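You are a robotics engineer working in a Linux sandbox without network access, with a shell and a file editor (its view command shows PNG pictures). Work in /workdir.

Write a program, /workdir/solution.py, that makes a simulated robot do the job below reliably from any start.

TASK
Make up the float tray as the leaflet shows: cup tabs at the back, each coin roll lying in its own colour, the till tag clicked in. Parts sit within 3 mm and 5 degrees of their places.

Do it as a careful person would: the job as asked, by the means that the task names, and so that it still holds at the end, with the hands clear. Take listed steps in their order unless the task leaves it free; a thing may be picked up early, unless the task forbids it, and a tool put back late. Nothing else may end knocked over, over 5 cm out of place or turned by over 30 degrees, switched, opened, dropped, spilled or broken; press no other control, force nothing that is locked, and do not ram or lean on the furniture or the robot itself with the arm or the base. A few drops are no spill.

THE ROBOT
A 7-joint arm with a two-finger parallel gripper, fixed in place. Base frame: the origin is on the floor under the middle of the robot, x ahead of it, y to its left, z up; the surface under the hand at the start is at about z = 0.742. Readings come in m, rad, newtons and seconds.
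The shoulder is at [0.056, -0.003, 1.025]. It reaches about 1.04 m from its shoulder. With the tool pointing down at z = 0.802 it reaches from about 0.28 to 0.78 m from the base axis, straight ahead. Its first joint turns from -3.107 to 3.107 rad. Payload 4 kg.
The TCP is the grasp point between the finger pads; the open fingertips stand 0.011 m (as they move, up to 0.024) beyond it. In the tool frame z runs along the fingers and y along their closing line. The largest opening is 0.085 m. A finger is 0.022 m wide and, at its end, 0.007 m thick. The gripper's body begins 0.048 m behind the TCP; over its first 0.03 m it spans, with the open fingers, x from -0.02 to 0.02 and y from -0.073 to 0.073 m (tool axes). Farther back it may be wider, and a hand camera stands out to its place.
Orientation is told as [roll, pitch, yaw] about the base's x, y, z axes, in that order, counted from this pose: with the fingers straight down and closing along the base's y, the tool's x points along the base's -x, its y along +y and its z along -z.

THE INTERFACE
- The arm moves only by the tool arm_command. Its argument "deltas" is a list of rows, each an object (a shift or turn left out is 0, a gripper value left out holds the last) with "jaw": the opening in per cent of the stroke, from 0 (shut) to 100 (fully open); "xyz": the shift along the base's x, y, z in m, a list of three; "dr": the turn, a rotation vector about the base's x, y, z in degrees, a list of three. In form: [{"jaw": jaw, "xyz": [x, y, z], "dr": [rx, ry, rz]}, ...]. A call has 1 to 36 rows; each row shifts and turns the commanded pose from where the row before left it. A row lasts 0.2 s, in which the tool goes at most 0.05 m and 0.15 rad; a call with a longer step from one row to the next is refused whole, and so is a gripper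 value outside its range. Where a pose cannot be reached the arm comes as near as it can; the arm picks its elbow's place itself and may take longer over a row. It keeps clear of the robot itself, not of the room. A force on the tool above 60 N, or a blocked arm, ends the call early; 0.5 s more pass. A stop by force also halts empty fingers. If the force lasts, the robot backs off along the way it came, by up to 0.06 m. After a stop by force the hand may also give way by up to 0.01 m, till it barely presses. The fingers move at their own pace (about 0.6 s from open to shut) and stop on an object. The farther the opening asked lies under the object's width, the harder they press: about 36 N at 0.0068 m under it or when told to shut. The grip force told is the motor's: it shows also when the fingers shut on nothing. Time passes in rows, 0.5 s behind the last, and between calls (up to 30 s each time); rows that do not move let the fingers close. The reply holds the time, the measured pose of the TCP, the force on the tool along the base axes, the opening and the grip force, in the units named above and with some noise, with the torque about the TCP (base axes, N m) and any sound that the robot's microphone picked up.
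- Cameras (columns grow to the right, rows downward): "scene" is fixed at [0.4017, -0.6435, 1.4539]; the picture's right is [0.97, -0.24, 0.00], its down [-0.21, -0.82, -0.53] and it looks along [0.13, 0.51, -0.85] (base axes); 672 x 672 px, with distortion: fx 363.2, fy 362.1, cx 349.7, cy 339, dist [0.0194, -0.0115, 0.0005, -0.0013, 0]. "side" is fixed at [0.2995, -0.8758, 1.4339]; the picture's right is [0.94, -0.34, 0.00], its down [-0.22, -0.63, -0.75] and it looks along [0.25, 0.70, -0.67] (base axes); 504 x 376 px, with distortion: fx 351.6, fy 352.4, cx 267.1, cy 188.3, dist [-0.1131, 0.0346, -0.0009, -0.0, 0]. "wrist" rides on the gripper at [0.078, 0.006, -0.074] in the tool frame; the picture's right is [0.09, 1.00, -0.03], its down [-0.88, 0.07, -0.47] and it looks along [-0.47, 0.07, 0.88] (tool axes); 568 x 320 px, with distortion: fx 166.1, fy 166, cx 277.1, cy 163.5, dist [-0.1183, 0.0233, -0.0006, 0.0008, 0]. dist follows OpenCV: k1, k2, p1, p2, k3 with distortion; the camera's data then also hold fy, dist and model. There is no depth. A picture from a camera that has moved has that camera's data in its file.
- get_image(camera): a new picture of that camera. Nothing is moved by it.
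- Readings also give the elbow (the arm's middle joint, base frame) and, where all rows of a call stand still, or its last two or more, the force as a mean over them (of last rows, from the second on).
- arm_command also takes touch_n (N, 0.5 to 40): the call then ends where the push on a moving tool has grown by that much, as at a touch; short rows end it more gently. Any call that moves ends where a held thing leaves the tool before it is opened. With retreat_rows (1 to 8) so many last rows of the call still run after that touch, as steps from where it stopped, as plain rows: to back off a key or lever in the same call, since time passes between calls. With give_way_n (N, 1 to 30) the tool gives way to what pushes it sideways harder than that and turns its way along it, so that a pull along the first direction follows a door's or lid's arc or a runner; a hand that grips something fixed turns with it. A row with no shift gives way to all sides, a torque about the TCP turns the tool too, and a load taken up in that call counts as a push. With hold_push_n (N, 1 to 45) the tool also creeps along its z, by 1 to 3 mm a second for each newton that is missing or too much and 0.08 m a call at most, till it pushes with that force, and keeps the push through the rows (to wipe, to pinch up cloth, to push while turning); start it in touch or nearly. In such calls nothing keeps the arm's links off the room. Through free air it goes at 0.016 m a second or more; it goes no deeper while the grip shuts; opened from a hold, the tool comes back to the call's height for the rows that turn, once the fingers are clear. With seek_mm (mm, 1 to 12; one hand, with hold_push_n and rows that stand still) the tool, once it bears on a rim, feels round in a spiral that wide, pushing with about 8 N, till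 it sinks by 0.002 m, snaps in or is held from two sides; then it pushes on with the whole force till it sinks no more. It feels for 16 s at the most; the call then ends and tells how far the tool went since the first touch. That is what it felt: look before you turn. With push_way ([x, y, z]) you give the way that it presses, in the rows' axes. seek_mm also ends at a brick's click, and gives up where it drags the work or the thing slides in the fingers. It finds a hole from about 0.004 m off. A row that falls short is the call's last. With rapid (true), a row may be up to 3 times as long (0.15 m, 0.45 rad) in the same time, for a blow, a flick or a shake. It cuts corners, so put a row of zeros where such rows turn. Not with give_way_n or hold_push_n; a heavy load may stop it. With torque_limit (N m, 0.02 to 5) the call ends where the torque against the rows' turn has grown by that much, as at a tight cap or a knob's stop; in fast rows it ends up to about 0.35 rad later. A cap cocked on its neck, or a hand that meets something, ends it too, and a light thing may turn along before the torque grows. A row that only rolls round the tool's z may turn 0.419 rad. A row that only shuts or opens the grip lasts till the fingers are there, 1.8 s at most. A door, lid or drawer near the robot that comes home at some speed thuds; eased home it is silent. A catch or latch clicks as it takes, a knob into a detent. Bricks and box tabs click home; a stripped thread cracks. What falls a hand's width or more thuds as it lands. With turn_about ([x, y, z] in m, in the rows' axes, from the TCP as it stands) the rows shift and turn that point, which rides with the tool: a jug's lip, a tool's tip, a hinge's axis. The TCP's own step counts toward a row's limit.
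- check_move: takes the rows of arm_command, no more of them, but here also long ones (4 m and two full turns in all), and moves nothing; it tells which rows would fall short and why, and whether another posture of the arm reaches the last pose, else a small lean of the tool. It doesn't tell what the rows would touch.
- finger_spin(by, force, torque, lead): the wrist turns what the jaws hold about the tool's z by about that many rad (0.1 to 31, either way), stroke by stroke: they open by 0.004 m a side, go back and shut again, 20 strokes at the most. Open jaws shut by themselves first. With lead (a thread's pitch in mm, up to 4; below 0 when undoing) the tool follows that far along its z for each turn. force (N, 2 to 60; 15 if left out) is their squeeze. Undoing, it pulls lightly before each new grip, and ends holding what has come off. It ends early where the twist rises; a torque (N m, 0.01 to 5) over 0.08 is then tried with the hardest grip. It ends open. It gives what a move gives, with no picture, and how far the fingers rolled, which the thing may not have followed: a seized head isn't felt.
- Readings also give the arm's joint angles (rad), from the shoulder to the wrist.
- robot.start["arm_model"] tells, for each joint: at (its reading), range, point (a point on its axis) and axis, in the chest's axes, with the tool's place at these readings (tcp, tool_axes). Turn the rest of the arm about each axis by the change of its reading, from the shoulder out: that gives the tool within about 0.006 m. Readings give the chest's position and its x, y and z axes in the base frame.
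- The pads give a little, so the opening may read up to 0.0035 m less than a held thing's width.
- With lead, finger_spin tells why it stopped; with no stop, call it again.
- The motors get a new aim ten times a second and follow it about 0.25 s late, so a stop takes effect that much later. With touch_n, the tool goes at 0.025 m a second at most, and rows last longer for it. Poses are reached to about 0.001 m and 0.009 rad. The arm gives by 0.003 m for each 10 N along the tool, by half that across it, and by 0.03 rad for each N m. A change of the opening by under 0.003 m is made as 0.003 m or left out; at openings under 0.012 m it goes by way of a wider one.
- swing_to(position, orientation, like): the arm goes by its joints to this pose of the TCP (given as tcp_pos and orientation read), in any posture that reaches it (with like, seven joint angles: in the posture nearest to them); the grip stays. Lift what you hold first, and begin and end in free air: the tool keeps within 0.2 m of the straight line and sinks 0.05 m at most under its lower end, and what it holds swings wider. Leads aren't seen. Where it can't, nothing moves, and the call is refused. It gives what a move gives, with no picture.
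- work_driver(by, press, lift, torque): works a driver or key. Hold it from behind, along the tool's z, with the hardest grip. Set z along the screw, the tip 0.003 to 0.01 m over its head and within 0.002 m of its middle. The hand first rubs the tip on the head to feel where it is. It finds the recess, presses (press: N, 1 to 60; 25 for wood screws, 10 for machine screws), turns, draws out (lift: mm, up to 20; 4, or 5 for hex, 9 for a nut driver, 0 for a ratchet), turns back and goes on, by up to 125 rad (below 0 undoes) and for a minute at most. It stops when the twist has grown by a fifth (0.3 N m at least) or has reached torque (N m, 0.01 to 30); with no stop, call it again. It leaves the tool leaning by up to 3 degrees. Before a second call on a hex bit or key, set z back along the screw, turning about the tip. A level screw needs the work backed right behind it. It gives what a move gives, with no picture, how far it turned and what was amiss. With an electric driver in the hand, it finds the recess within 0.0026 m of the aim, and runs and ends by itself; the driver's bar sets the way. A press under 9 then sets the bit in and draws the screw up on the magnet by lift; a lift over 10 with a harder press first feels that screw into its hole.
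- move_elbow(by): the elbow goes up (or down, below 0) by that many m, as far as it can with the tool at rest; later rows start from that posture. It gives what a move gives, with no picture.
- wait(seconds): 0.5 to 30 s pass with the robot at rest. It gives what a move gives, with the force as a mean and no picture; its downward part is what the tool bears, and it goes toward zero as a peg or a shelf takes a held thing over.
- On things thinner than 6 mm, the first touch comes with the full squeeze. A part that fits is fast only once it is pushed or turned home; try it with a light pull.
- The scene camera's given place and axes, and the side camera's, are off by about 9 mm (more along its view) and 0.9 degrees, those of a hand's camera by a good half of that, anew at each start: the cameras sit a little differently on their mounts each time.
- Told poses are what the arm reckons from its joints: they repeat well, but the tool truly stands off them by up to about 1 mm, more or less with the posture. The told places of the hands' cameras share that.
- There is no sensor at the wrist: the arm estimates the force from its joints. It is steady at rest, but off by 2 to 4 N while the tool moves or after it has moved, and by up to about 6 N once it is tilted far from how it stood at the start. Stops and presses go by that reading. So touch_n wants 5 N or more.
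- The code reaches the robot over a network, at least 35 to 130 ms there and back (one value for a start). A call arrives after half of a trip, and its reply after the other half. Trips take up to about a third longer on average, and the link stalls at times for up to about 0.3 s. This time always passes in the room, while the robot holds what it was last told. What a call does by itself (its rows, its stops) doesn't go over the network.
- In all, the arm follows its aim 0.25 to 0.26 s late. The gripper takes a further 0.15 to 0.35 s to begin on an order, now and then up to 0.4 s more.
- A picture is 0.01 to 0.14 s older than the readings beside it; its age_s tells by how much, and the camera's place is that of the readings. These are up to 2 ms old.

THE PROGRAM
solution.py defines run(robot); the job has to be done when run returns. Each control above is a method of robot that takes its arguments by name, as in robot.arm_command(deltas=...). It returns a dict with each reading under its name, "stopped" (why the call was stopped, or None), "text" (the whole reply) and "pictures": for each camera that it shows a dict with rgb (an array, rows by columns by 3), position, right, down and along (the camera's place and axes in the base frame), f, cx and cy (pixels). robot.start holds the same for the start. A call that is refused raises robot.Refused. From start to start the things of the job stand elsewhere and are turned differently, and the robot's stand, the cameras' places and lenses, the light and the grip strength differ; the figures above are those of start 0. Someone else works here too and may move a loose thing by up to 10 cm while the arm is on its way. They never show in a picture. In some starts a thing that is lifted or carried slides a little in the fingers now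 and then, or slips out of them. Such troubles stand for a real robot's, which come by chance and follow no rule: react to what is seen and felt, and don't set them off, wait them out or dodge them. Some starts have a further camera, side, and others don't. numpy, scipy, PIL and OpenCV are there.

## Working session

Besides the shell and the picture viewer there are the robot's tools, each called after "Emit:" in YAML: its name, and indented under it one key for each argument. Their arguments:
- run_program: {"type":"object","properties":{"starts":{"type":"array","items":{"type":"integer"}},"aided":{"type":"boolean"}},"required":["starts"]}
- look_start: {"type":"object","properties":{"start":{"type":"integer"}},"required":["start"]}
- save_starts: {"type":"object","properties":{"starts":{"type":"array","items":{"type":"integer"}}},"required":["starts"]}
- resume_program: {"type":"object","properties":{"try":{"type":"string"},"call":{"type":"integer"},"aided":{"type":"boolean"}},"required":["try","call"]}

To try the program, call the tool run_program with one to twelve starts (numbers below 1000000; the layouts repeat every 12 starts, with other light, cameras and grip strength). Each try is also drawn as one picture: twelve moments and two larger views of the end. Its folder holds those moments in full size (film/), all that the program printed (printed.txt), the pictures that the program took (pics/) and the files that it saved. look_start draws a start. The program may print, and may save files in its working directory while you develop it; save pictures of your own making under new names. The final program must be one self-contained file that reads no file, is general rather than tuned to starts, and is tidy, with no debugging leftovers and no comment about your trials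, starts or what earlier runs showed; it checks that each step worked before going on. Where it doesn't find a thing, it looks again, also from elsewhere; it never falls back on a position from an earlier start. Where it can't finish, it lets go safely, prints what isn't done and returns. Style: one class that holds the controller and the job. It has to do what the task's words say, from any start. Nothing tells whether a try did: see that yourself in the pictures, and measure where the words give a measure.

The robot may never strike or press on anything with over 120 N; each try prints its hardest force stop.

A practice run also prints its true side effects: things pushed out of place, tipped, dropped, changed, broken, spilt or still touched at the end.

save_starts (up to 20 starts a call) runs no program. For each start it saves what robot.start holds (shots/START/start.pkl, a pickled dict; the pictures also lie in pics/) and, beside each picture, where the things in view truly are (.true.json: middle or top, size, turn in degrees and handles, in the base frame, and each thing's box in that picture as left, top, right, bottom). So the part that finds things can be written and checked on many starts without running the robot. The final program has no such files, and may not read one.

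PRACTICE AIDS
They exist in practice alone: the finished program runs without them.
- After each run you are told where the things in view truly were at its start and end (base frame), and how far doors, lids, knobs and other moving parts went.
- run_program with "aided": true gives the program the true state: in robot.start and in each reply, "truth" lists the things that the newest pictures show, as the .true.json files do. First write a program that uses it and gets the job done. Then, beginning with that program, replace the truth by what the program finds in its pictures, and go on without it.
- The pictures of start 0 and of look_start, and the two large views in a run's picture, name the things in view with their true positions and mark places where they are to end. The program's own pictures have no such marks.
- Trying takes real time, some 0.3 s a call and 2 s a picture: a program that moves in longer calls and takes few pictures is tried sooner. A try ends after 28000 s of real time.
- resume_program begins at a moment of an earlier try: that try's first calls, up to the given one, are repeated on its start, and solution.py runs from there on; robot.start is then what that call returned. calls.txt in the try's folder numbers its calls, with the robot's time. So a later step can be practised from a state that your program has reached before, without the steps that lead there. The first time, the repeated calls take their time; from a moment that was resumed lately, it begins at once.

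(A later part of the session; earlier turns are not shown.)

```bash
cd /workdir && wc -l main.py && sed -n 1,420p main.py
```

```text
1607 main.py
"""Makes up the float tray in the leaflet's order: dividers, note bundles, cups, coin rolls, till tag.

Things are found by colour in the hand camera's pictures and then placed exactly by fitting their outlines.
Poses are 4x4 matrices. Shapes are given in nominal millimetres; the kit's true scale is measured on the tray.
The tray's x runs to its back, its y to its left; a cup's x runs to its tab, the tag's x away from its label.
"""
from contextlib import suppress
from itertools import combinations_with_replacement, cycle, product
from types import SimpleNamespace as Record

import cv2
import numpy as np
from scipy import ndimage
from scipy.spatial.transform import Rotation

MM = 0.001
TABLE_ABOUT = 0.742
TABLE_TINT = np.array([0.93, 1.0, 0.92], np.float32)
FINGERTIP = 0.024
WIDE_OPEN = 0.085
SHOULDER = np.array([0.06, 0.0, 1.025])
UPPER_ARM, FOREARM, HAND_LENGTH = 0.421, 0.314, 0.31
WRIST_REACH = 0.724
DOWN = np.diag([-1.0, 1.0, -1.0, 1.0])
PATIENCE = 3600
WORK_AREA = (0.24, 0.90, -0.70, 0.66)
SURVEY = [(0.60, -0.05, 0.36), (0.58, -0.36, 0.33), (0.40, -0.48, 0.32), (0.38, 0.25, 0.30), (0.55, 0.36, 0.32),
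          (0.67, 0.18, 0.32)]
# views round a spot: x, y, height, lean
RING = [(0, 0, 0.30, 0.3), (0.01, 0.15, 0.24, 0.3), (-0.13, 0, 0.22, 0.6), (0.01, -0.15, 0.24, 0.3), (0.11, 0, 0.25, 0)]

# lowest hue, highest hue, least saturation
COLOURS = {
    "purple": (248, 295, 0.25), "red": (-13, 12, 0.35), "yellow": (34, 62, 0.42),
    "green": (95, 160, 0.25), "blue": (203, 245, 0.30), "orange": (12, 34, 0.50),
    "teal": (158, 203, 0.20), "brown": (10, 38, 0.30), "violet": (245, 295, 0.20),
    "pink": (-45, -5, 0.17), "wood": (2, 42, 0.17),
}
# red and blue less green, as shares of the brightness
TINTS = {
    "white": (0.0, -0.01), "table": (-0.075, -0.08), "cream": (0.04, -0.13), "pale teal": (-0.07, -0.07),
    "pale brown": (0.11, -0.13), "pale violet": (0.06, 0.045), "pale pink": (0.155, -0.02),
}


# ---------------------------------------------------------------- geometry

def shift(x=0.0, y=0.0, z=0.0):
    pose = np.eye(4)
    pose[:3, 3] = x, y, z
    return pose


def turn(x=0.0, y=0.0, z=0.0):
    pose = np.eye(4)
    pose[:3, :3] = cv2.Rodrigues(np.array([x, y, z], float))[0]
    return pose


def nudge(six):
    return shift(*six[:3]) @ turn(*six[3:6])


def zoom(factor):
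    return np.diag([factor, factor, factor, 1.0])


def inverse(pose):
    return np.linalg.inv(pose)


def apply(pose, points):
    return np.asarray(points) @ pose[:3, :3].T + pose[:3, 3]


def rotvec(pose):
    return Rotation.from_matrix(pose[:3, :3]).as_rotvec()


def heading(pose):
    return np.arctan2(pose[1, 0], pose[0, 0])


def bearing(pose):
    return np.arctan2(pose[1, 3] - SHOULDER[1], pose[0, 3] - SHOULDER[0])


def distance(a, b):
    return np.linalg.norm((a - b)[:2, 3])


def at_height(pose, z):
    return shift(z=z - pose[2, 3]) @ pose


def split_tool(pose):
    """A tool pose as x, y, z, two tilts and a yaw that is unwound to lie in the last joint's range."""
    axis = np.cross([0, 0, -1], pose[:3, 2])
    tilt = axis * np.arccos(np.clip(-pose[2, 2], -1, 1)) / max(np.linalg.norm(axis), 1e-9)
    yaw = heading(turn(*-tilt) @ pose @ DOWN)
    return np.array([*pose[:3, 3], *tilt[:2], bearing(pose) + (yaw - bearing(pose)) % (2 * np.pi)])


def join_tool(six):
    return shift(*six[:3]) @ turn(*six[3:5]) @ turn(z=six[5]) @ DOWN


def pulled_in(pose, least, most):
    """The pose, moved towards the shoulder or away from it till its distance lies in this range."""
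    out = (pose[:3, 3] - SHOULDER) * [1, 1, 0]
    return shift(*out * (np.clip(np.linalg.norm(out), least, most) / np.linalg.norm(out) - 1)) @ pose


def path(a, b, shares):
    """Tool poses on the way from a to b, which is straight but for a bend round the robot's base."""
    start, end = split_tool(a), split_tool(b)
    least = min(0.42, *(distance(pose, shift(*SHOULDER)) for pose in (a, b)))
    return [pulled_in(join_tool(start + (end - start) * share), least, np.inf) for share in shares]


def wrist_twist(pose):
    """How far the last joint stands from the middle of its range at this tool pose."""
    return abs(split_tool(pose)[5] - bearing(pose) - np.pi)


def wrist_bend(pose):
    """How much more steeply than the forearm the tool points down; the wrist is singular at zero."""
    wrist = apply(pose, [0, 0, -HAND_LENGTH]) - SHOULDER
    span, out = np.linalg.norm(wrist), wrist[:2] / np.linalg.norm(wrist[:2])
    dip = np.arccos(np.clip((FOREARM ** 2 + span ** 2 - UPPER_ARM ** 2) / (2 * FOREARM * span), -1, 1))
    return np.arcsin(wrist[2] / span) - dip - np.arctan2(pose[2, 2], pose[:2, 2] @ out)


def within_reach(pose):
    """Whether the arm gets there with its elbow up and ahead of the shoulder."""
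    wrist = apply(pose, [0, 0, -HAND_LENGTH]) - SHOULDER
    return 0.27 < np.linalg.norm(wrist) < WRIST_REACH and np.linalg.norm(wrist - [0, 0, UPPER_ARM]) > FOREARM + 0.02


def lean_to_reach(pose):
    """The tool pose, leant outward or inward about its TCP as far as the arm needs."""
    axis = np.array([np.sin(bearing(pose)), -np.cos(bearing(pose)), 0])
    leant = (pose @ turn(*pose[:3, :3].T @ axis * angle) for angle in sorted(np.arange(-20, 40) * 0.02, key=abs))
    return next(filter(within_reach, leant), pose)


def box(x0, x1, y0, y1, z0, z1):
    return np.array([[x, y, z] for x in (x0, x1) for y in (y0, y1) for z in (z0, z1)], float)


def slab(length, width, z0, z1):
    return box(-length / 2, length / 2, -width / 2, width / 2, z0, z1)


def rounded(length, width, z, radius=4.5):
    angle = np.radians([0, 30, 60, 90])
    corner = np.stack([length / 2 + radius * (np.cos(angle) - 1), width / 2 + radius * (np.sin(angle) - 1),
                       np.full(4, z)], 1)
    return np.concatenate([corner * [i, j, 1] for i in (-1, 1) for j in (-1, 1)])


def cylinder(length, diameter):
    angle = np.linspace(0, 2 * np.pi, 32, endpoint=False)
    return np.array([[x, diameter / 2 * np.cos(a), diameter / 2 * (1 + np.sin(a))]
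                     for x in (-length / 2, length / 2) for a in angle])


def entry(origin, directions, corners):
    """How far along each ray the upright box round these corners begins; infinite where the ray misses it."""
    with np.errstate(divide="ignore", invalid="ignore"):
        a, b = (corners.min(0) - origin) / directions, (corners.max(0) - origin) / directions
    near = np.maximum(np.minimum(a, b).max(-1), 0)
    return np.where(near < np.maximum(a, b).min(-1), near, np.inf)


def blocks(pose, solids, unit=1.0, looks=("table",)):
    """The boxes round these solids, each as its middle pose and its half sizes."""
    return [Record(pose=pose @ shift(*(solid.min(0) + solid.max(0)) / 2 * unit), half=np.ptp(solid, axis=0) / 2 * unit,
                   looks=looks) for solid in solids]


def gap(first, second):
    """The least room between two groups of blocks, by their separating axes; below zero where they overlap."""
    a, b = np.broadcast_arrays(np.array([[each.pose[:3].T] for each in first]), [each.pose[:3].T for each in second])
    sides = np.concatenate([a[..., :3, :], b[..., :3, :]], 2)
    halves = np.concatenate(np.broadcast_arrays([[each.half] for each in first], [each.half for each in second]), 2)
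    crossed = np.cross(a[..., :3, None, :], b[..., None, :3, :]).reshape(*a.shape[:2], 9, 3)
    axes = np.concatenate([sides, crossed], 2) + 1e-9
    axes /= np.linalg.norm(axes, axis=-1, keepdims=True)
    apart = abs(axes @ (a - b)[..., 3, :, None]) - abs(axes @ sides.swapaxes(2, 3)) @ halves[..., None]
    return apart.max(2).min()


def fingertip(opening):
    """How far beyond the TCP the fingers end at this opening."""
    return np.sqrt(0.0575 ** 2 - (opening / 2 - 0.0057) ** 2) - 0.033


def gripper(opening):
    """Boxes round the fingertips, the fingers, their knuckles and the palm, in the tool's frame."""
    half, tip = opening / 2, fingertip(opening)
    side = [box(-0.011, 0.011, half, half + 0.007, tip - 0.006, tip),
            box(-0.011, 0.011, half, half + 0.012, tip - 0.044, tip - 0.006),
            box(-0.019, 0.019, half, half + 0.033, tip - 0.07, tip - 0.043)]
    return side + [piece * [1, -1, 1] for piece in side] + [slab(0.04, 0.12, -0.078, -0.048)]


def hand(tool, opening):
    """The gripper, its camera and the wrist as blocks."""
    return blocks(tool, gripper(opening) + [box(0, 0.10, -0.025, 0.035, -0.11, -0.055), slab(0.1, 0.1, -0.36, -0.078)])


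CLOSING = {"x": turn(z=np.pi / 2), "y": np.eye(4), "z": turn(x=np.pi / 2)}
FACES = [turn(x * np.pi / 2, y * np.pi / 2) for x, y in ((0, 0), (1, 0), (0, 1), (-1, 0), (0, -1), (2, 0))]
LEANS = sorted({k * angle for angle in (*np.arange(0, 0.6, 0.04), 0.6, 0.7, 0.8, 0.9) for k in (1, -1)}, key=abs)


# ---------------------------------------------------------------- the kit

TRAY = [box(-83.5, 83.5, -34.4, 151.5, 0, 24), box(-83.5, 83.5, -151.5, -34.4, 0, 45),
        box(-98.5, -83.5, 35.3, 78.7, 0, 21.5)]
TRAY_FLOOR = 4.8
SLOTS = [-64, -93, -122]
TRAY_WALLS = [slab(167, 303, 0, TRAY_FLOOR), TRAY[2],
              *(box(x, x + 2.5, -34.4, 151.5, 0, 24) for x in (-83.5, -1.25, 81)),
              *(box(x, x + 2.5, -151.5, -34.4, 0, 45) for x in (-83.5, 81)),
              *(slab(167, 2.5, 0, 24 if y > 0 else 45) + [0, y, 0] for y in (150.25, 88, 26, -35.65, -150.25)),
              *(slab(7, 7, 0, 40) + [x, y, 0] for x in (-77.5, 77.5) for y in SLOTS)]
CELLS = {"purple": (41, 119), "red": (41, 57), "yellow": (41, -5),
         "green": (-41, 119), "blue": (-41, 57), "orange": (-41, -5)}
LABELS = [slab(26, 38, 5, 5.01) + [x, y, 0] for x, y in CELLS.values()]
CUP_RIM = TRAY_FLOOR + 32
CUP_MOUTH = 52
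CUP_TAB = box(34.5, 38.5, -19, 19, 31, 50)
CUP_WALLS = [CUP_TAB, slab(72, 51, 0, 2.5), *(slab(3, 55, 0, 32) + [x, 0, 0] for x in (-36.5, 36.5)),
             *(slab(75, 2.5, 0, 32) + [0, y, 0] for y in (-27, 27)),
             *(slab(72, 6, 0, 10) + [0, y, 0] for y in (-23, 23))]
# length, height, place in the tray
BUNDLES = {"teal": (125, 65, -49.9), "brown": (132, 69, -78.5), "violet": (139, 73, -107.5), "pink": (130, 68, -136.2)}
# heights over its place: where a part begins to be lowered by feel, and under which it has surely gone in
LOWERING = {"divider": (50, 22), "bundle": (74, 25), "cup": (54, 14), "roll": (36, 6), "tag": (26, 12)}
# sideways offsets at which a part is offered to its place, one after the other
PROBES = [(0, 0), (0, 0), (1.5, 0), (-1.5, 0), (0, 1.5), (0, -1.5), (3.5, 0), (-3.5, 0)]
# length, diameter
ROLLS = {"purple": (50, 28.4), "red": (56, 23.4), "yellow": (53, 27.3),
         "green": (51, 21.4), "blue": (55, 24.5), "orange": (51, 25.9)}


def kit():
    """The parts in the leaflet's order.

    solids: convex pieces of the outline; walls: pieces that the fingers must miss; stand: the wood that the part
    comes in, with its foot at the height seat; home: its pose there; goal: its place in the tray; loose: whether it
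    may now lie in any way; felt: whether it was felt or heard to go all the way down; cup: the one it belongs in.
    A handle is where the fingers go, the axis along which they close and the width that they grip; only by the
    first handle can the part be set in the tray.
    """
    def part(kind, name, colour, looks, solids, **fields):
        corners = np.concatenate(solids)
        usual = dict(walls=solids, corners=corners, size=np.ptp(corners, axis=0), stand=None, seat=8, two_way=True,
                     plate=kind in ("divider", "bundle"), cup=None, pose=None, home=None, loose=False, felt=False,
                     done=False)
        return Record(kind=kind, name=name, colour=colour, looks=looks, solids=solids, **{**usual, **fields})

    def edges(height):
        return [((x, 0, height / 2), "z", height) for x in (0, 40, -40)]

    def roll_handles(length, width):
        across = [((x, 0, width / 2 - low), "y", width) for x, low in ((0, 4), (0, 0), (15, 0), (-15, 0))]
        return across + [((0, 0, width / 2 + 5), "x", length)]

    rack, card = slab(90, 40, 0, 26), ("white", "cream", "pale pink", "pale violet")
    parts = [part("divider", f"divider {i + 1}", None, card, [slab(159, 3, 0, 46)], stand=rack,
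                  goal=(0, y, TRAY_FLOOR), handles=[((0, 0, 35.5), "y", 3), *edges(46)])
             for i, y in enumerate(SLOTS)]
    parts += [part("bundle", f"{colour} bundle", colour, (colour, f"pale {colour}", "cream"),
                   [slab(length, 14, 0, top)], stand=rack, goal=(0, y, TRAY_FLOOR),
                   handles=[((0, 0, top - 14.5), "y", 14), *edges(top)])
              for colour, (length, top, y) in BUNDLES.items()]
    cup_shape = [np.concatenate([rounded(72.5, 51.5, 0), rounded(77, 57, 32)]), CUP_TAB]
    cup_handles = [((36.5, 0, 35), "x", 4), ((0, 0, 18), "y", 56), ((0, 27, 24), "y", 2.5), ((0, -27, 24), "y", 2.5),
                   ((-36.5, 0, 24), "x", 3), ((0, 22, 16), "z", 32), ((0, -22, 16), "z", 32)]
    cups = [part("cup", f"{colour} cup", colour, (colour,), cup_shape, walls=CUP_WALLS, seat=0, two_way=False,
                 goal=(*cell, TRAY_FLOOR), handles=cup_handles)
            for colour, cell in CELLS.items()]
    parts += cups
    parts += [part("roll", f"{cup.colour} roll", cup.colour, cup.looks, [cylinder(*ROLLS[cup.colour])], cup=cup,
                   stand=slab(44, 47, 0, 9), goal=(*cup.goal[:2], TRAY_FLOOR + 2.5),
                   handles=roll_handles(*ROLLS[cup.colour]))
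              for cup in cups]
    tag_handles = [((0, 0, 33), "y", 36), ((0, 0, 30), "y", 36), ((0, 0, 30), "x", 8)]
    parts.append(part("tag", "till tag", None, ("white", "label"), [slab(8, 36, 0, 48)], stand=slab(44, 60, 0, 22),
                      goal=(-91.3, 57, 5.5), handles=tag_handles))
    return parts


# ---------------------------------------------------------------- pictures

def distort(lens, flat):
    k1, k2, p1, p2, k3 = lens.dist
    x, y = flat[..., 0], flat[..., 1]
    r2 = x * x + y * y
    k = 1 + r2 * (k1 + r2 * (k2 + r2 * k3))
    return np.stack([x * k + 2 * p1 * x * y + p2 * (r2 + 2 * x * x),
                     y * k + p1 * (r2 + 2 * y * y) + 2 * p2 * x * y], -1)


def flatten(points):
    return np.clip(points[..., :2] / np.maximum(points[..., 2:], 1e-3), -50, 50)


def project(lens, points):
    """Pixels of points that are given in the camera's frame."""
    return distort(lens, flatten(points)) * lens.f + lens.centre


def make_lens(picture):
    rows, columns = picture["rgb"].shape[:2]
    lens = Record(f=np.array([picture["f"], picture.get("fy", picture["f"])]),
                  centre=np.array([picture["cx"], picture["cy"]]) - 0.5,
                  dist=np.array(picture.get("dist", np.zeros(5)), float))
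    seen = (np.stack(np.meshgrid(np.arange(columns), np.arange(rows)), -1) - lens.centre) / lens.f
    flat = seen.copy()
    for _ in range(30):
        flat = np.clip(flat + 0.4 * (seen - distort(lens, flat)), -4, 4)
    lens.rays = np.concatenate([flat, np.ones_like(flat[..., :1])], -1).astype(np.float32)
    lens.sharp = np.zeros((rows, columns), bool)
    lens.sharp[3:-3, 3:-3] = np.linalg.norm(flat[3:-3, 3:-3], axis=-1) < 1.7
    return lens


def camera_pose(picture):
    pose = shift(*picture["position"])
    pose[:3, :3] = Rotation.from_matrix(np.array([picture["right"], picture["down"], picture["along"]]).T).as_matrix()
    return pose


def tool_pose(reply):
    pose = shift(*reply["tcp_pos"])
    pose[:3, :3] = Rotation.from_euler("xyz", reply["orientation"]).as_matrix()
    return pose @ DOWN


def sample(image, pixels, mode=cv2.INTER_LINEAR):
    grid = np.clip(pixels, -9, 9000).astype(np.float32)
    values = cv2.remap(np.asarray(image, np.float32), grid.reshape(len(grid), -1, 2), None, mode)
    return values.reshape(grid.shape[:-1])


def coloured(view, colour):
    if colour == "black":
        return (view.val < 0.5) & (view.sat * view.val < 0.12)
    if colour == "label":
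        return grow(~grow((abs(view.hue - 160) > 28) | (view.sat < 0.13 * view.val + 0.04) | (view.val < 0.25), 1), 3)
    if colour in TINTS:
        return (np.linalg.norm(view.tint - np.float32(TINTS[colour]), axis=2) < 0.055) & (view.val > 0.42)
    low, high, saturation = COLOURS[colour]
    return ((view.hue - low) % 360 < high - low) & (view.sat > saturation) & (view.sat * view.val > 0.08)


def resembles(view, colours):
    """Where any of these colours shows, with print and seams filled in."""
    return ~grow(~grow(np.any([coloured(view, colour) for colour in colours], 0), 2), 2)


def purity(view, colour):
    """How much of this colour each pixel has; it falls off steeply at the edge of such a thing."""
    off = np.radians(view.hue - np.mean(COLOURS[colour][:2]))
    return (view.sat * view.val * np.maximum(np.cos(off) - 1.2 * abs(np.sin(off)), -0.3)).astype(np.float32)


def bare(view):
    return (view.val > 0.5) & (view.sat < 0.22)


def grow(mask, pixels):
    return cv2.dilate(mask.astype(np.uint8), np.ones((2 * pixels + 1,) * 2, np.uint8)) > 0


def outline(lens, solids, to_camera, step=2.5):
    """Points along the outline of a group of convex solids, their pixels and the outward normals there."""
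    pieces, hulls = [], []
    for number, solid in enumerate(solids):
        seen = apply(to_camera, solid)
        ring = cv2.convexHull(flatten(seen).astype(np.float32), returnPoints=False)[:, 0]
        hulls.append(flatten(seen)[ring])
        way = seen / np.linalg.norm(seen, axis=1, keepdims=True)
        for i, j in zip(ring, np.roll(ring, -1)):
            count = max(1, int(np.linalg.norm(way[i] - way[j]) * lens.f[0] / step))
            along = solid[j] - solid[i]
            pieces.append((solid[i] + (np.arange(count)[:, None] + 0.5) / count * along,
                           np.tile(along, (count, 1)), np.full(count, number)))
    points, along, owner = (np.concatenate(each) for each in zip(*pieces))
    flat = flatten(apply(to_camera, points))
    keep = np.ones(len(points), bool)
    for number, hull in enumerate(hulls):
        side = np.roll(hull, -1, 0) - hull
        side /= np.linalg.norm(side, axis=1, keepdims=True) + 1e-12
        arm = flat[:, None] - hull
        inside = (side[:, 0] * arm[..., 1] - side[:, 1] * arm[..., 0]).min(1) > -1 / lens.f[0]
        keep &= ~inside | (owner == number)
    pixels = project(lens, apply(to_camera, points))
    tangent = project(lens, apply(to_camera, points + 1e-3 * along)) - pixels
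    tangent /= np.linalg.norm(tangent, axis=1, keepdims=True) + 1e-12
    return points[keep], pixels[keep], (tangent[:, ::-1] * [1, -1])[keep]


def find_edges(sight, to_camera, reach):
    """Where the contrast falls most steeply within reach of each unhidden outline point."""
    view = sight.view
    points, pixels, normals = outline(view.lens, sight.solids, to_camera)
    clear = view.clear & ~getattr(sight, "hidden", np.False_)
    shown = sample(clear, pixels) > 0.99 if len(pixels) else np.zeros(0, bool)
    if hasattr(view, "depth") and len(pixels):
        shown &= apply(to_camera, points)[:, 2] < sample(view.depth, pixels, cv2.INTER_NEAREST) + 0.006
    points, pixels, normals = points[shown], pixels[shown], normals[shown]
    if not len(points):
        return points, pixels, normals, 0
    steps = np.arange(-reach - 1, reach + 1.01, 0.5)
    lines = pixels[:, None] + steps[:, None] * normals[:, None]
```

```bash
cd /workdir && sed -n 420,860p main.py
```

```text
    lines = pixels[:, None] + steps[:, None] * normals[:, None]
    aside = (normals[:, ::-1] * [-1, 1])[:, None]
    profile = sum(sample(sight.contrast, lines + k * aside, cv2.INTER_CUBIC) for k in (-1, 0, 1)) / 3
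    fall = cv2.GaussianBlur(profile[:, :-2] - profile[:, 2:], (5, 1), 1.0)
    best = (fall[:, 1:-1] * np.exp(-0.4 * (steps[2:-2] / reach) ** 2)).argmax(1) + 1
    before, peak, after = (fall[np.arange(len(best)), best + k] for k in (-1, 0, 1))
    offset = steps[best + 1] + 0.25 * np.clip((before - after) / np.minimum(before - 2 * peak + after, -1e-9), -2, 2)
    found = pixels + offset[:, None] * normals
    good = (peak >= np.maximum(before, after)) & (peak > max(0.018, 0.25 * np.percentile(peak, 75)))
    good &= sample(clear, found) > 0.99
    if sight.ground is not None:
        good &= sample(sight.ground, found + 3 * normals) > 0.5
    return points[good], found[good], normals[good], len(points)


def align(sights, spread, reaches):
    """Fits outlines to pictures.

    Each sight's place(x) maps its solids into its camera; spread is how far each x may be expected to go.
    Returns x, the share of the unhidden outline that lies on an edge, and the number of such points.
    """
    spread = np.array(spread, float)
    count = len(spread)
    state = np.zeros(count + len(sights))
    hits = shown = 0
    for reach in reaches:
        edges = [find_edges(sight, sight.place(state[:count] * spread), reach) for sight in sights]
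        shown = sum(edge[3] for edge in edges)

        def misses(x):
            return np.concatenate([((project(sight.view.lens, apply(sight.place(x * spread), points)) - found)
                                    * normals).sum(1) for sight, (points, found, normals, _) in zip(sights, edges)])

        miss = misses(state[:count])
        if len(miss) < 6:
            return state[:count] * spread, 0.0, 0
        slopes = np.array([(misses(state[:count] + 1e-3 * unit) - miss) * 1e3 for unit in np.eye(count)]).T
        # blur moves the edges of each sight in or out by a fraction of a pixel
        blur = 0.25 * np.repeat(np.eye(len(sights)), [len(edge[0]) for edge in edges], 0)
        miss, slopes = miss + blur @ state[count:], np.hstack([slopes, blur])
        step = np.zeros(len(state))
        for k in range(10):
            weight = 1 / (1 + ((miss + slopes @ step) / max(0.5, reach / (1 + k))) ** 2)
            step = -np.linalg.solve(slopes.T @ (slopes * weight[:, None]) + np.eye(len(state)),
                                    slopes.T @ (weight * miss) + state)
        state += step
        hits = int((abs(miss + slopes @ step) < 1.0).sum())
    return state[:count] * spread, hits / max(shown, 1), hits


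def from_above(view, image, z, area, cell):
    """The image as it would lie on the level z, with zeros where it is hidden."""
    x, y = np.meshgrid(np.arange(area[0], area[1], cell), np.arange(area[2], area[3], cell), indexing="ij")
    points = apply(inverse(view.camera), np.stack([x, y, np.full_like(x, z)], -1))
    return sample(image * view.clear, project(view.lens, points))


def match(layers, area, cell, angles):
    """The best place and heading for a pattern.

    Each layer is a map and its patches (x0, x1, y0, y1, weight); a patch counts by the map's mean over it.
    """
    half = int(max(np.hypot(max(-p[0], p[1]), max(-p[2], p[3])) for _, patches in layers for p in patches) / cell) + 1
    x, y = np.mgrid[-half:half + 1, -half:half + 1] * cell
    best = (-np.inf, None)
    for angle in angles:
        u, v = x * np.cos(angle) + y * np.sin(angle), y * np.cos(angle) - x * np.sin(angle)
        score = 0
        for chart, patches in layers:
            kernel = 0
            for x0, x1, y0, y1, weight in patches:
                cover = np.clip(np.minimum(np.minimum(u - x0, x1 - u), np.minimum(v - y0, y1 - v)) / cell + 0.5, 0, 1)
                kernel = kernel + weight * cover / cover.sum()
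            score = score + cv2.filter2D(chart, -1, kernel.astype(np.float32), borderType=cv2.BORDER_CONSTANT)
        i, j = np.unravel_index(score.argmax(), score.shape)
        if score[i, j] > best[0]:
            best = (float(score[i, j]), shift(area[0] + i * cell, area[2] + j * cell) @ turn(z=angle))
    return best


def island(length, width, gap, rim):
    """Patches for a rectangle that stands out from what is round it."""
    a, b = length / 2, width / 2
    return [(-a, a, -b, b, 1.0), (a + gap, a + gap + rim, -b, b, -0.2), (-a - gap - rim, -a - gap, -b, b, -0.2),
            (-a, a, b + gap, b + gap + rim, -0.2), (-a, a, -b - gap - rim, -b - gap, -0.2)]


def around(pose, radius):
    return pose[0, 3] - radius, pose[0, 3] + radius, pose[1, 3] - radius, pose[1, 3] + radius


class FloatTrayJob:
    """The controller and the job."""

    class Slipped(Exception):
        """The held part has left the fingers."""

    def __init__(self, robot):
        self.robot = robot
        self.reply = robot.start
        self.tool = tool_pose(robot.start)
        self.aim = self.tool.copy()
        picture = robot.start["pictures"]["wrist"]
        self.lens = make_lens(picture)
        self.told_mount = inverse(self.tool) @ camera_pose(picture)
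        self.mount_error = np.eye(4)
        self.hand_masks = {}
        self.table = TABLE_ABOUT
        self.table_colour = None
        self.unit = MM
        self.tray = None
        self.overview = []
        self.sidesteps = cycle((0, 0.04, -0.04))
        self.parts = kit()
        self.table_edge = None
        self.clicked = False
        self.carrying = None
        self.slips = 0

    # ------------------------------------------------------------ moving

    def note(self, reply):
        """Takes in a move's readings; tells whether the tool got where it was sent."""
        self.reply, self.tool = reply, tool_pose(reply)
        self.clicked |= any(sound in reply["text"] for sound in ("snap", "click"))
        off = inverse(self.aim) @ self.tool
        arrived = not reply["stopped"] and np.linalg.norm(off[:3, 3]) < 0.004 and np.linalg.norm(rotvec(off)) < 0.03
        if not arrived:
            self.aim = self.tool.copy()
        if self.carrying:
            self.carrying.pose = self.tool @ self.carrying.held
            if not self.holds(self.carrying):
                self.carrying = None
                self.slips += 1
                raise self.Slipped
        return arrived

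    def go(self, goal, step=0.045, opening=None, **guards):
        """Moves the tool to a pose; tells whether it arrived."""
        def rows_along(poses):
            return [{"xyz": (b[:3, 3] - a[:3, 3]).tolist(), "dr": np.degrees(rotvec(b @ inverse(a))).tolist()}
                    for a, b in zip(poses, poses[1:])]

        count = 10 * max(max(np.linalg.norm(row["xyz"]) / step, np.linalg.norm(row["dr"]) / 7.8)
                         for row in rows_along(path(self.aim, goal, np.linspace(0, 1, 11))))
        paces = np.ones(max(1, int(np.ceil(count))))
        if step > 0.02:
            paces = np.concatenate([[0.4], paces, [0.4, 0.1, 0.0]])
        poses = [self.aim] + path(self.aim, goal, np.cumsum(paces) / paces.sum())
        rows = rows_along(poses)
        if opening is not None:
            rows[0]["jaw"] = float(np.clip(opening / WIDE_OPEN * 100, 0, 100))
        for first in range(0, len(rows), 36):
            self.aim = poses[min(first + 36, len(rows))]
            if not self.note(self.robot.arm_command(deltas=rows[first:first + 36], **guards)):
                return False
        return True

    def settle(self, goal):
        """Goes to a nearby pose in free air and takes up what the arm has strayed from its aim."""
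        arrived = self.go(goal, step=0.025)
        off = inverse(goal) @ self.tool
        if arrived and (np.linalg.norm(off[:3, 3]) > 0.0009 or np.linalg.norm(rotvec(off)) > 0.008):
            self.aim = self.tool.copy()
            arrived = self.go(goal, step=0.025)
        return arrived

    def free_level(self, poses):
        """The height of the TCP at which the hand and its load pass over all that stands on the table."""
        part, level = self.carrying, self.table + 0.118
        things = self.surroundings(part) + blocks(shift(z=self.table), [slab(4, 4, -1, 0.056)])
        for pose in poses:
            while level < self.table + 0.3:
                tool = at_height(pose, level)
                load = blocks(tool @ part.held, [part.corners], self.unit) if part else []
                if gap(hand(tool, self.reply["gripper_width"]) + load, things) > 0.012:
                    break
                level += 0.004
        return level

    def travel(self, goal, opening=None, stay_high=False):
        """Rises to a free height, crosses short of the leaflet's stand, and comes down on the goal."""
        if np.linalg.norm(split_tool(goal) - split_tool(self.aim)) < 0.04:
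            return self.go(goal, opening=opening)
        stops = [self.aim, goal]
        if abs(bearing(goal) - bearing(self.aim)) > 0.12:
            stops[1:1] = [pulled_in(pose, 0, 0.57) for pose in stops if distance(pose, shift(*SHOULDER)) > 0.64]
        level = self.free_level([pose for a, b in zip(stops, stops[1:]) for pose in path(a, b, np.linspace(0, 1, 12))])
        stops = [lean_to_reach(at_height(pose, max(level, pose[2, 3]))) for pose in stops]
        if self.aim[2, 3] < level - 0.003 and not self.go(stops[0]):
            return False
        self.keep_elbow_up()
        if not all(self.go(pose, opening=opening) for pose in stops[1:]):
            return False
        return stay_high or goal[2, 3] >= level or self.go(goal, step=0.005, touch_n=15)

    def jaws(self, opening):
        self.note(self.robot.arm_command(deltas=[{"jaw": float(np.clip(opening / WIDE_OPEN * 100, 0, 100))}]))

    def keep_elbow_up(self):
        if abs(self.reply["joint angles"][2]) > 0.7 and self.tool[2, 2] < -0.9:
            with suppress(self.robot.Refused):
                self.note(self.robot.move_elbow(by=0.3))

    def take_posture(self):
        """Brings the elbow up and the camera to the far side, where the wrist can turn either way."""
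        position, joints = [0.48, 0.0, self.table + 0.28], [0, 0.3, 0, 1.6, 0, 1.25, 0]
        with suppress(self.robot.Refused):
            self.note(self.robot.swing_to(position=position, orientation=[0, 0, np.pi], like=joints))
        self.go(shift(*position) @ turn(z=np.pi) @ DOWN)

    # ------------------------------------------------------------ looking

    def hand_mask(self):
        opening = round(self.reply["gripper_width"] / 2, 3) * 2
        if opening not in self.hand_masks:
            mount = self.told_mount @ self.mount_error
            rays = self.lens.rays @ mount[:3, :3].T.astype(np.float32)
            depths = [entry(mount[:3, 3], rays, np.concatenate([piece - 0.0022, piece + 0.0022]))
                      for piece in gripper(opening) + [slab(0.04, 0.15, -0.2, -0.048)]]
            self.hand_masks[opening] = np.min(depths, 0) < np.inf
        return self.hand_masks[opening]

    def look(self):
        """A picture from the hand, with its colours balanced on the table top."""
        picture = self.robot.get_image(camera="wrist")["pictures"]["wrist"]
        told = camera_pose(picture)
        view = Record(lens=self.lens, told=told, camera=told @ self.mount_error,
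                      tool=told @ inverse(self.told_mount), clear=self.lens.sharp & ~self.hand_mask())
        rgb = picture["rgb"].astype(np.float32) + 0.5
        spots = np.stack([from_above(view, layer, self.table, (0.28, 0.74, -0.6, 0.5), 0.006).ravel()
                          for layer in (*cv2.split(rgb), np.ones(rgb.shape[:2]))], 1)
        spots = spots[spots[:, 3] > 0.999, :3]
        if self.table_colour is None:
            self.table_colour = np.median(spots[spots[:, 1] >= np.percentile(spots[:, 1], 40)], 0)
        ratio = spots / self.table_colour
        spots = spots[(np.ptp(ratio, axis=1) < 0.14 * ratio[:, 1]) & (ratio[:, 1] > 0.7)]
        colour = np.median(spots, 0) if len(spots) > 150 else self.table_colour
        view.rgb = (rgb / colour * TABLE_TINT).astype(np.float32)
        view.hue, view.sat, view.val = cv2.split(cv2.cvtColor(view.rgb, cv2.COLOR_RGB2HSV))
        soft = cv2.GaussianBlur(view.rgb, (0, 0), 0.7)
        view.tint = (soft[..., ::2] - soft[..., 1:2]) / soft.mean(2, keepdims=True)
        return view

    def look_down(self, x, y, height, yaw=0.0, lean=0.3):
        """Looks from this height over a spot, the camera standing out from the hand towards yaw."""
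        poses = []
        for angle in sorted(lean + np.arange(-14, 12) * 0.05, key=lambda angle: abs(angle - lean)):
            pose = turn(z=yaw + np.pi) @ turn(y=angle) @ DOWN
            pose = shift(*([x, y, self.table + height] - (pose @ self.told_mount @ self.mount_error)[:3, 3])) @ pose
            poses.append(at_height(pose, max(pose[2, 3], self.table + 0.118)))
        easy = (pose for pose in poses if within_reach(pose) and wrist_bend(pose) > 0.25)
        self.travel(next(easy, pulled_in(poses[0], 0.40, 0.75)), None if self.carrying else WIDE_OPEN, stay_high=True)
        return self.look()

    def sight(self, view, solids, contrast, pose, ground=None, pivot=np.eye(4), hidden=np.False_):
        """Solids to be fitted in a view; the fit moves them about the pivot, which is given in their own frame."""
        before, after = inverse(view.camera) @ pose @ pivot, inverse(pivot) @ zoom(self.unit)
        return Record(view=view, solids=solids, contrast=contrast, ground=ground, hidden=hidden,
                      place=lambda x: before @ nudge(x) @ after)

    def silhouette(self, view, solids, pose):
        mask = np.zeros(view.val.shape, np.uint8)
        for solid in solids:
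            pixels = outline(view.lens, [solid], inverse(view.camera) @ pose @ zoom(self.unit))[1]
            cv2.fillPoly(mask, [np.round(np.clip(pixels, -3000, 3000)).astype(np.int32)], 1)
        return mask > 0

    def scan(self, view, layers, area, cell, angles):
        """Matches layers of (image, nominal height, nominal patches) in the view as seen from above."""
        charts = [(from_above(view, image, self.table + height * self.unit, area, cell),
                   [(*np.multiply(patch[:4], self.unit), patch[4]) for patch in patches])
                  for image, height, patches in layers]
        score, pose = match(charts, area, cell, angles)
        return score, at_height(pose, self.table)

    # ------------------------------------------------------------ the tray

    def spot_tray(self, view):
        """The tray's pose and scale from one wide view, or None."""
        dark, shape = (view.val < 0.65) & (view.sat * view.val < 0.12), island(167, 303, 14, 20)
        _, rough = self.scan(view, [(dark, 32, shape), (dark | ~bare(view), 32, shape)],
                             WORK_AREA, 0.005, np.radians(np.arange(-90, 90, 3)))
        fits = []
        for pose in (rough @ shift(y=y) @ turn(z=side) for y in np.arange(-2, 3) * 0.016 for side in (0, np.pi)):
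            def place(x, pose=pose):
                return inverse(view.camera) @ pose @ nudge(x) @ zoom(self.unit * (1 + x[6]))
            sight = Record(view=view, solids=TRAY, contrast=-view.val ** 2, ground=bare(view), place=place)
            x, share, _ = align([sight], [0.02, 0.02, 1e-4, 1e-4, 1e-4, 0.1, 0.1], [9, 6, 4, 2, 2])
            fits.append((share, pose @ nudge(x), self.unit * (1 + x[6])))
        share, pose, unit = max(fits, key=lambda fit: fit[0])
        return (pose, unit) if share > 0.4 else None

    def calibrate(self, spot):
        """Looks for the tray from a spot; measures on it the kit's scale, the table's height and the camera's seat."""
        found = self.spot_tray(self.look_down(*spot, lean=0.35))
        if found is None:
            return False
        self.tray, self.unit = found
        views = []
        for x, y, height, yaw, lean in [(0, 0, 0.30, 0, 0.45), (0, 0.10, 0.27, 1.5, 0.1), (0.03, 0.10, 0.21, 1.0, 0.2),
                                        (0.11, 0.04, 0.22, 0, -0.1), (0.03, -0.01, 0.21, -1.0, 0.2),
                                        (0, -0.05, 0.27, -1.6, 0.1)]:
            x, y, _ = apply(self.tray, [x, y, 0])
            views.append(self.look_down(x, y, height, np.sin(heading(self.tray)) + yaw, lean))
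        sights = []
        for view in views:
            def place(x, view=view):
                return inverse(view.told @ nudge(x[7:])) @ self.tray @ nudge(x) @ zoom(self.unit * (1 + x[6]))
            sights.append(Record(view=view, solids=TRAY, contrast=-view.val ** 2, ground=bare(view), place=place))
        spread = [0.02, 0.02, 0.02, 1e-5, 1e-5, 0.05, 0.08] + [0.005] * 3 + [0.01] * 3
        rough, rim_share, _ = align(sights, spread, [14, 10, 6, 4, 3])
        for sight in sights:
            sight.place = lambda x, place=sight.place: place(x + rough)
        sights += [Record(view=sight.view, solids=LABELS, contrast=np.minimum(sight.view.val, 0.75) ** 2,
                          ground=coloured(sight.view, "black"), place=sight.place) for sight in sights]
        x, share, _ = align(sights, spread, [2, 2, 2])
        if rim_share < 0.55 or share < 0.4:
            return False
        x += rough
        self.tray, self.unit, self.mount_error = self.tray @ nudge(x), self.unit * (1 + x[6]), nudge(x[7:])
        self.table, self.hand_masks = self.tray[2, 3], {}
        return True

    def tray_shift(self, view):
        """How far this view shows the tray from where it was last seen, or None if it is not near there."""
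        hidden = np.False_
        for part in self.parts:
            if part.done or part is self.carrying:
                pose = self.goal_of(part) if part.done else view.tool @ part.held
                hidden = hidden | grow(self.silhouette(view, part.solids, pose), 1)
        sight = self.sight(view, TRAY, -view.val ** 2, self.tray, (view.val > 0.36) & (view.sat < 0.25), hidden=hidden)
        x, share, hits = align([sight], [0.001, 0.001, 1e-4, 1e-5, 1e-5, 0.008], [5, 3, 2])
        return x if share > 0.3 and hits > 12 else None

    def follow_tray(self, view):
        """Corrects the tray's pose by a view from above; tells whether it is still about where it was."""
        x = self.tray_shift(view)
        if x is not None:
            trust = 1.0 if np.hypot(*x[:2]) + 0.1 * abs(x[5]) > 0.002 else 0.3
            self.move_tray(self.tray @ nudge(trust * x))
        return x is not None

    def move_tray(self, pose):
        change = at_height(pose, self.table) @ inverse(self.tray)
        self.tray = change @ self.tray
        for part in self.parts:
            if part.done:
                part.pose = change @ part.pose

    def refind_tray(self):
        """Looks for the tray afresh, in case it has been moved."""
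        wide = (self.spot_tray(self.look_down(*spot)) for spot in [(*self.tray[:2, 3], 0.34)] + SURVEY)
        pose, _ = next(filter(None, wide), (self.tray, None))
        pose = pose @ turn(z=np.pi * (pose[:2, 0] @ self.tray[:2, 0] < 0))
        if distance(pose, self.tray) + 0.1 * abs(heading(inverse(pose) @ self.tray)) > 0.003:
            views = [self.look_down(*apply(pose, [0.02, y, 0])[:2], 0.25, heading(pose)) for y in (0.1, -0.1)]
            fits = []
            for guess in (self.tray, pose):
                sights = [self.sight(view, TRAY, -view.val ** 2, guess, bare(view)) for view in views]
                x, share, _ = align(sights, [0.004, 0.004, 1e-5, 1e-5, 1e-5, 0.03], [5, 3, 2, 2])
                fits.append((share, guess @ nudge(x)))
            self.move_tray(max(fits, key=lambda fit: fit[0])[1])

    def goal_of(self, part):
        """The part's place in the tray; a roll's lies midway between the middles of its cell and its cup."""
        return self.tray @ shift(*np.multiply(part.goal, self.unit)) @ shift(*self.cup_offset(part) / 2)

    def cup_offset(self, part):
        """How far the cup in which this part belongs sits from the middle of its cell."""
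        return self.misfit(part.cup)[0][:2] if part.cup and part.cup.done else np.zeros(2)

    # ------------------------------------------------------------ finding parts

    def pattern(self, part, view):
        """What the part looks like from above as it comes, as layers for scan."""
        length, width, height = part.size
        top, wood = part.seat + height, coloured(view, "wood")
        if part.kind == "divider":
            flanks = [(-45, 45, 4, 14, 0.25), (-45, 45, -14, -4, 0.25),
                      (47, 60, -14, 14, -0.3), (-60, -47, -14, 14, -0.3)]
            ridge = cv2.morphologyEx(view.rgb[..., 2], cv2.MORPH_TOPHAT, np.ones((15, 15), np.uint8)) > 0.18
            ridge &= self.silhouette(view, [slab(260, 36, height, height + 1)], part.pose)
            line = [(-42, 42, -1.5, 1.5, 1.0), (-42, 42, 4, 8, -0.5), (-42, 42, -8, -4, -0.5)]
            return [(wood, 26, flanks), (ridge, top, line)]
        mask = coloured(view, part.colour or "wood")
        for other in self.parts:
            if other is not part and other.pose is not None:
                mask &= ~self.silhouette(view, [slab(*(other.size[:2] + 6), 0, other.size[2])], other.pose)
            if part.kind == "tag" and other.kind in ("roll", "bundle", "divider") and other.home is not None:
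                mask &= ~self.silhouette(view, [other.stand * 1.1], at_height(other.home, self.table))
        if part.kind == "tag":
            holder = [(7, 22, -30, 30, 0.5), (-22, -7, -30, 30, 0.5)]
            beside = [(*patch[:4], -0.5) for patch in island(44, 60, 8, 14)[1:]]
            return [(mask, 22, holder), (wood, 22, beside), (wood, top, [(-4, 4, -18, 18, -0.3)])]
        if part.kind == "bundle":
            ends = [(16, length / 2, -7, 7, 0.5), (-length / 2, -16, -7, 7, 0.5), (-12, 12, -7, 7, -0.4)]
            return [(mask, top, ends + island(length, width, 2, 8)[1:])]
        if part.kind == "cup":
            return [(mask & (view.sat > 0.35), 30, island(length, width, 3, 10))]
        return [(mask, top - height / 2, island(length, width, 2, 8))]

    def spot(self, part):
        """The likeliest pose of the part on which two views of the overview agree, as they do not on the leaflet."""
        best = (0.35 if part.plate else 0.25, None)
        solids = [np.maximum(solid, [-np.inf, -np.inf, part.plate * (part.size[2] - 8)]) for solid in part.solids]
        solids, looks = (solids, part.looks) if part.colour else ([part.stand - [0, 0, part.seat]], ("wood",))
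        for view in self.overview:
            score, pose = self.scan(view, self.pattern(part, view), WORK_AREA, 0.003, np.radians(np.arange(-90, 90, 6)))
            pose = pose @ shift(z=part.seat * self.unit)
            areas = [self.silhouette(each, solids, pose) & each.clear for each in self.overview]
            shares = [resembles(each, looks)[area].mean() for each, area in zip(self.overview, areas)
                      if area.sum() > 30]
            score *= min(1.0, 0.5 + sorted(shares)[-2]) if len(shares) > 1 else 0.8
            if score > best[0]:
                best = (score, self.refine(part, [view], pose, (3, 2))[0] if part.kind == "bundle" else pose)
        return best[1]

    def slot_dividers(self):
        """Expects the dividers that are still in the rack in the slots between the bundles."""
        bundles = [part.pose for part in self.parts
                   if part.kind == "bundle" and not part.loose and part.pose is not None]
        if not bundles:
            return
        middle = np.median([pose[:3, 3] for pose in bundles], 0)
        slots = []
        for pose in sorted((pose @ shift(y=k * 35 * self.unit) for pose in bundles for k in (1, -1)),
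                           key=lambda pose: abs(apply(inverse(pose), middle)[1])):
            if all(abs((inverse(other) @ pose)[1, 3]) > 0.02 for other in slots + bundles):
                slots.append(pose @ shift(x=apply(inverse(pose), middle)[0]))
        slots = sorted(slots[:len(SLOTS)], key=lambda pose: distance(pose, self.tray))
        for part, pose in zip(self.parts, slots):
            if not part.loose:
                part.pose = pose

    def take_stock(self):
        """Notes from the overview where the parts are that have not been handled."""
        waiting = [part for part in self.parts if not part.loose]
        for part in waiting:
            part.pose = None
        for part in sorted(waiting, key=lambda part: part.kind != "cup"):
```

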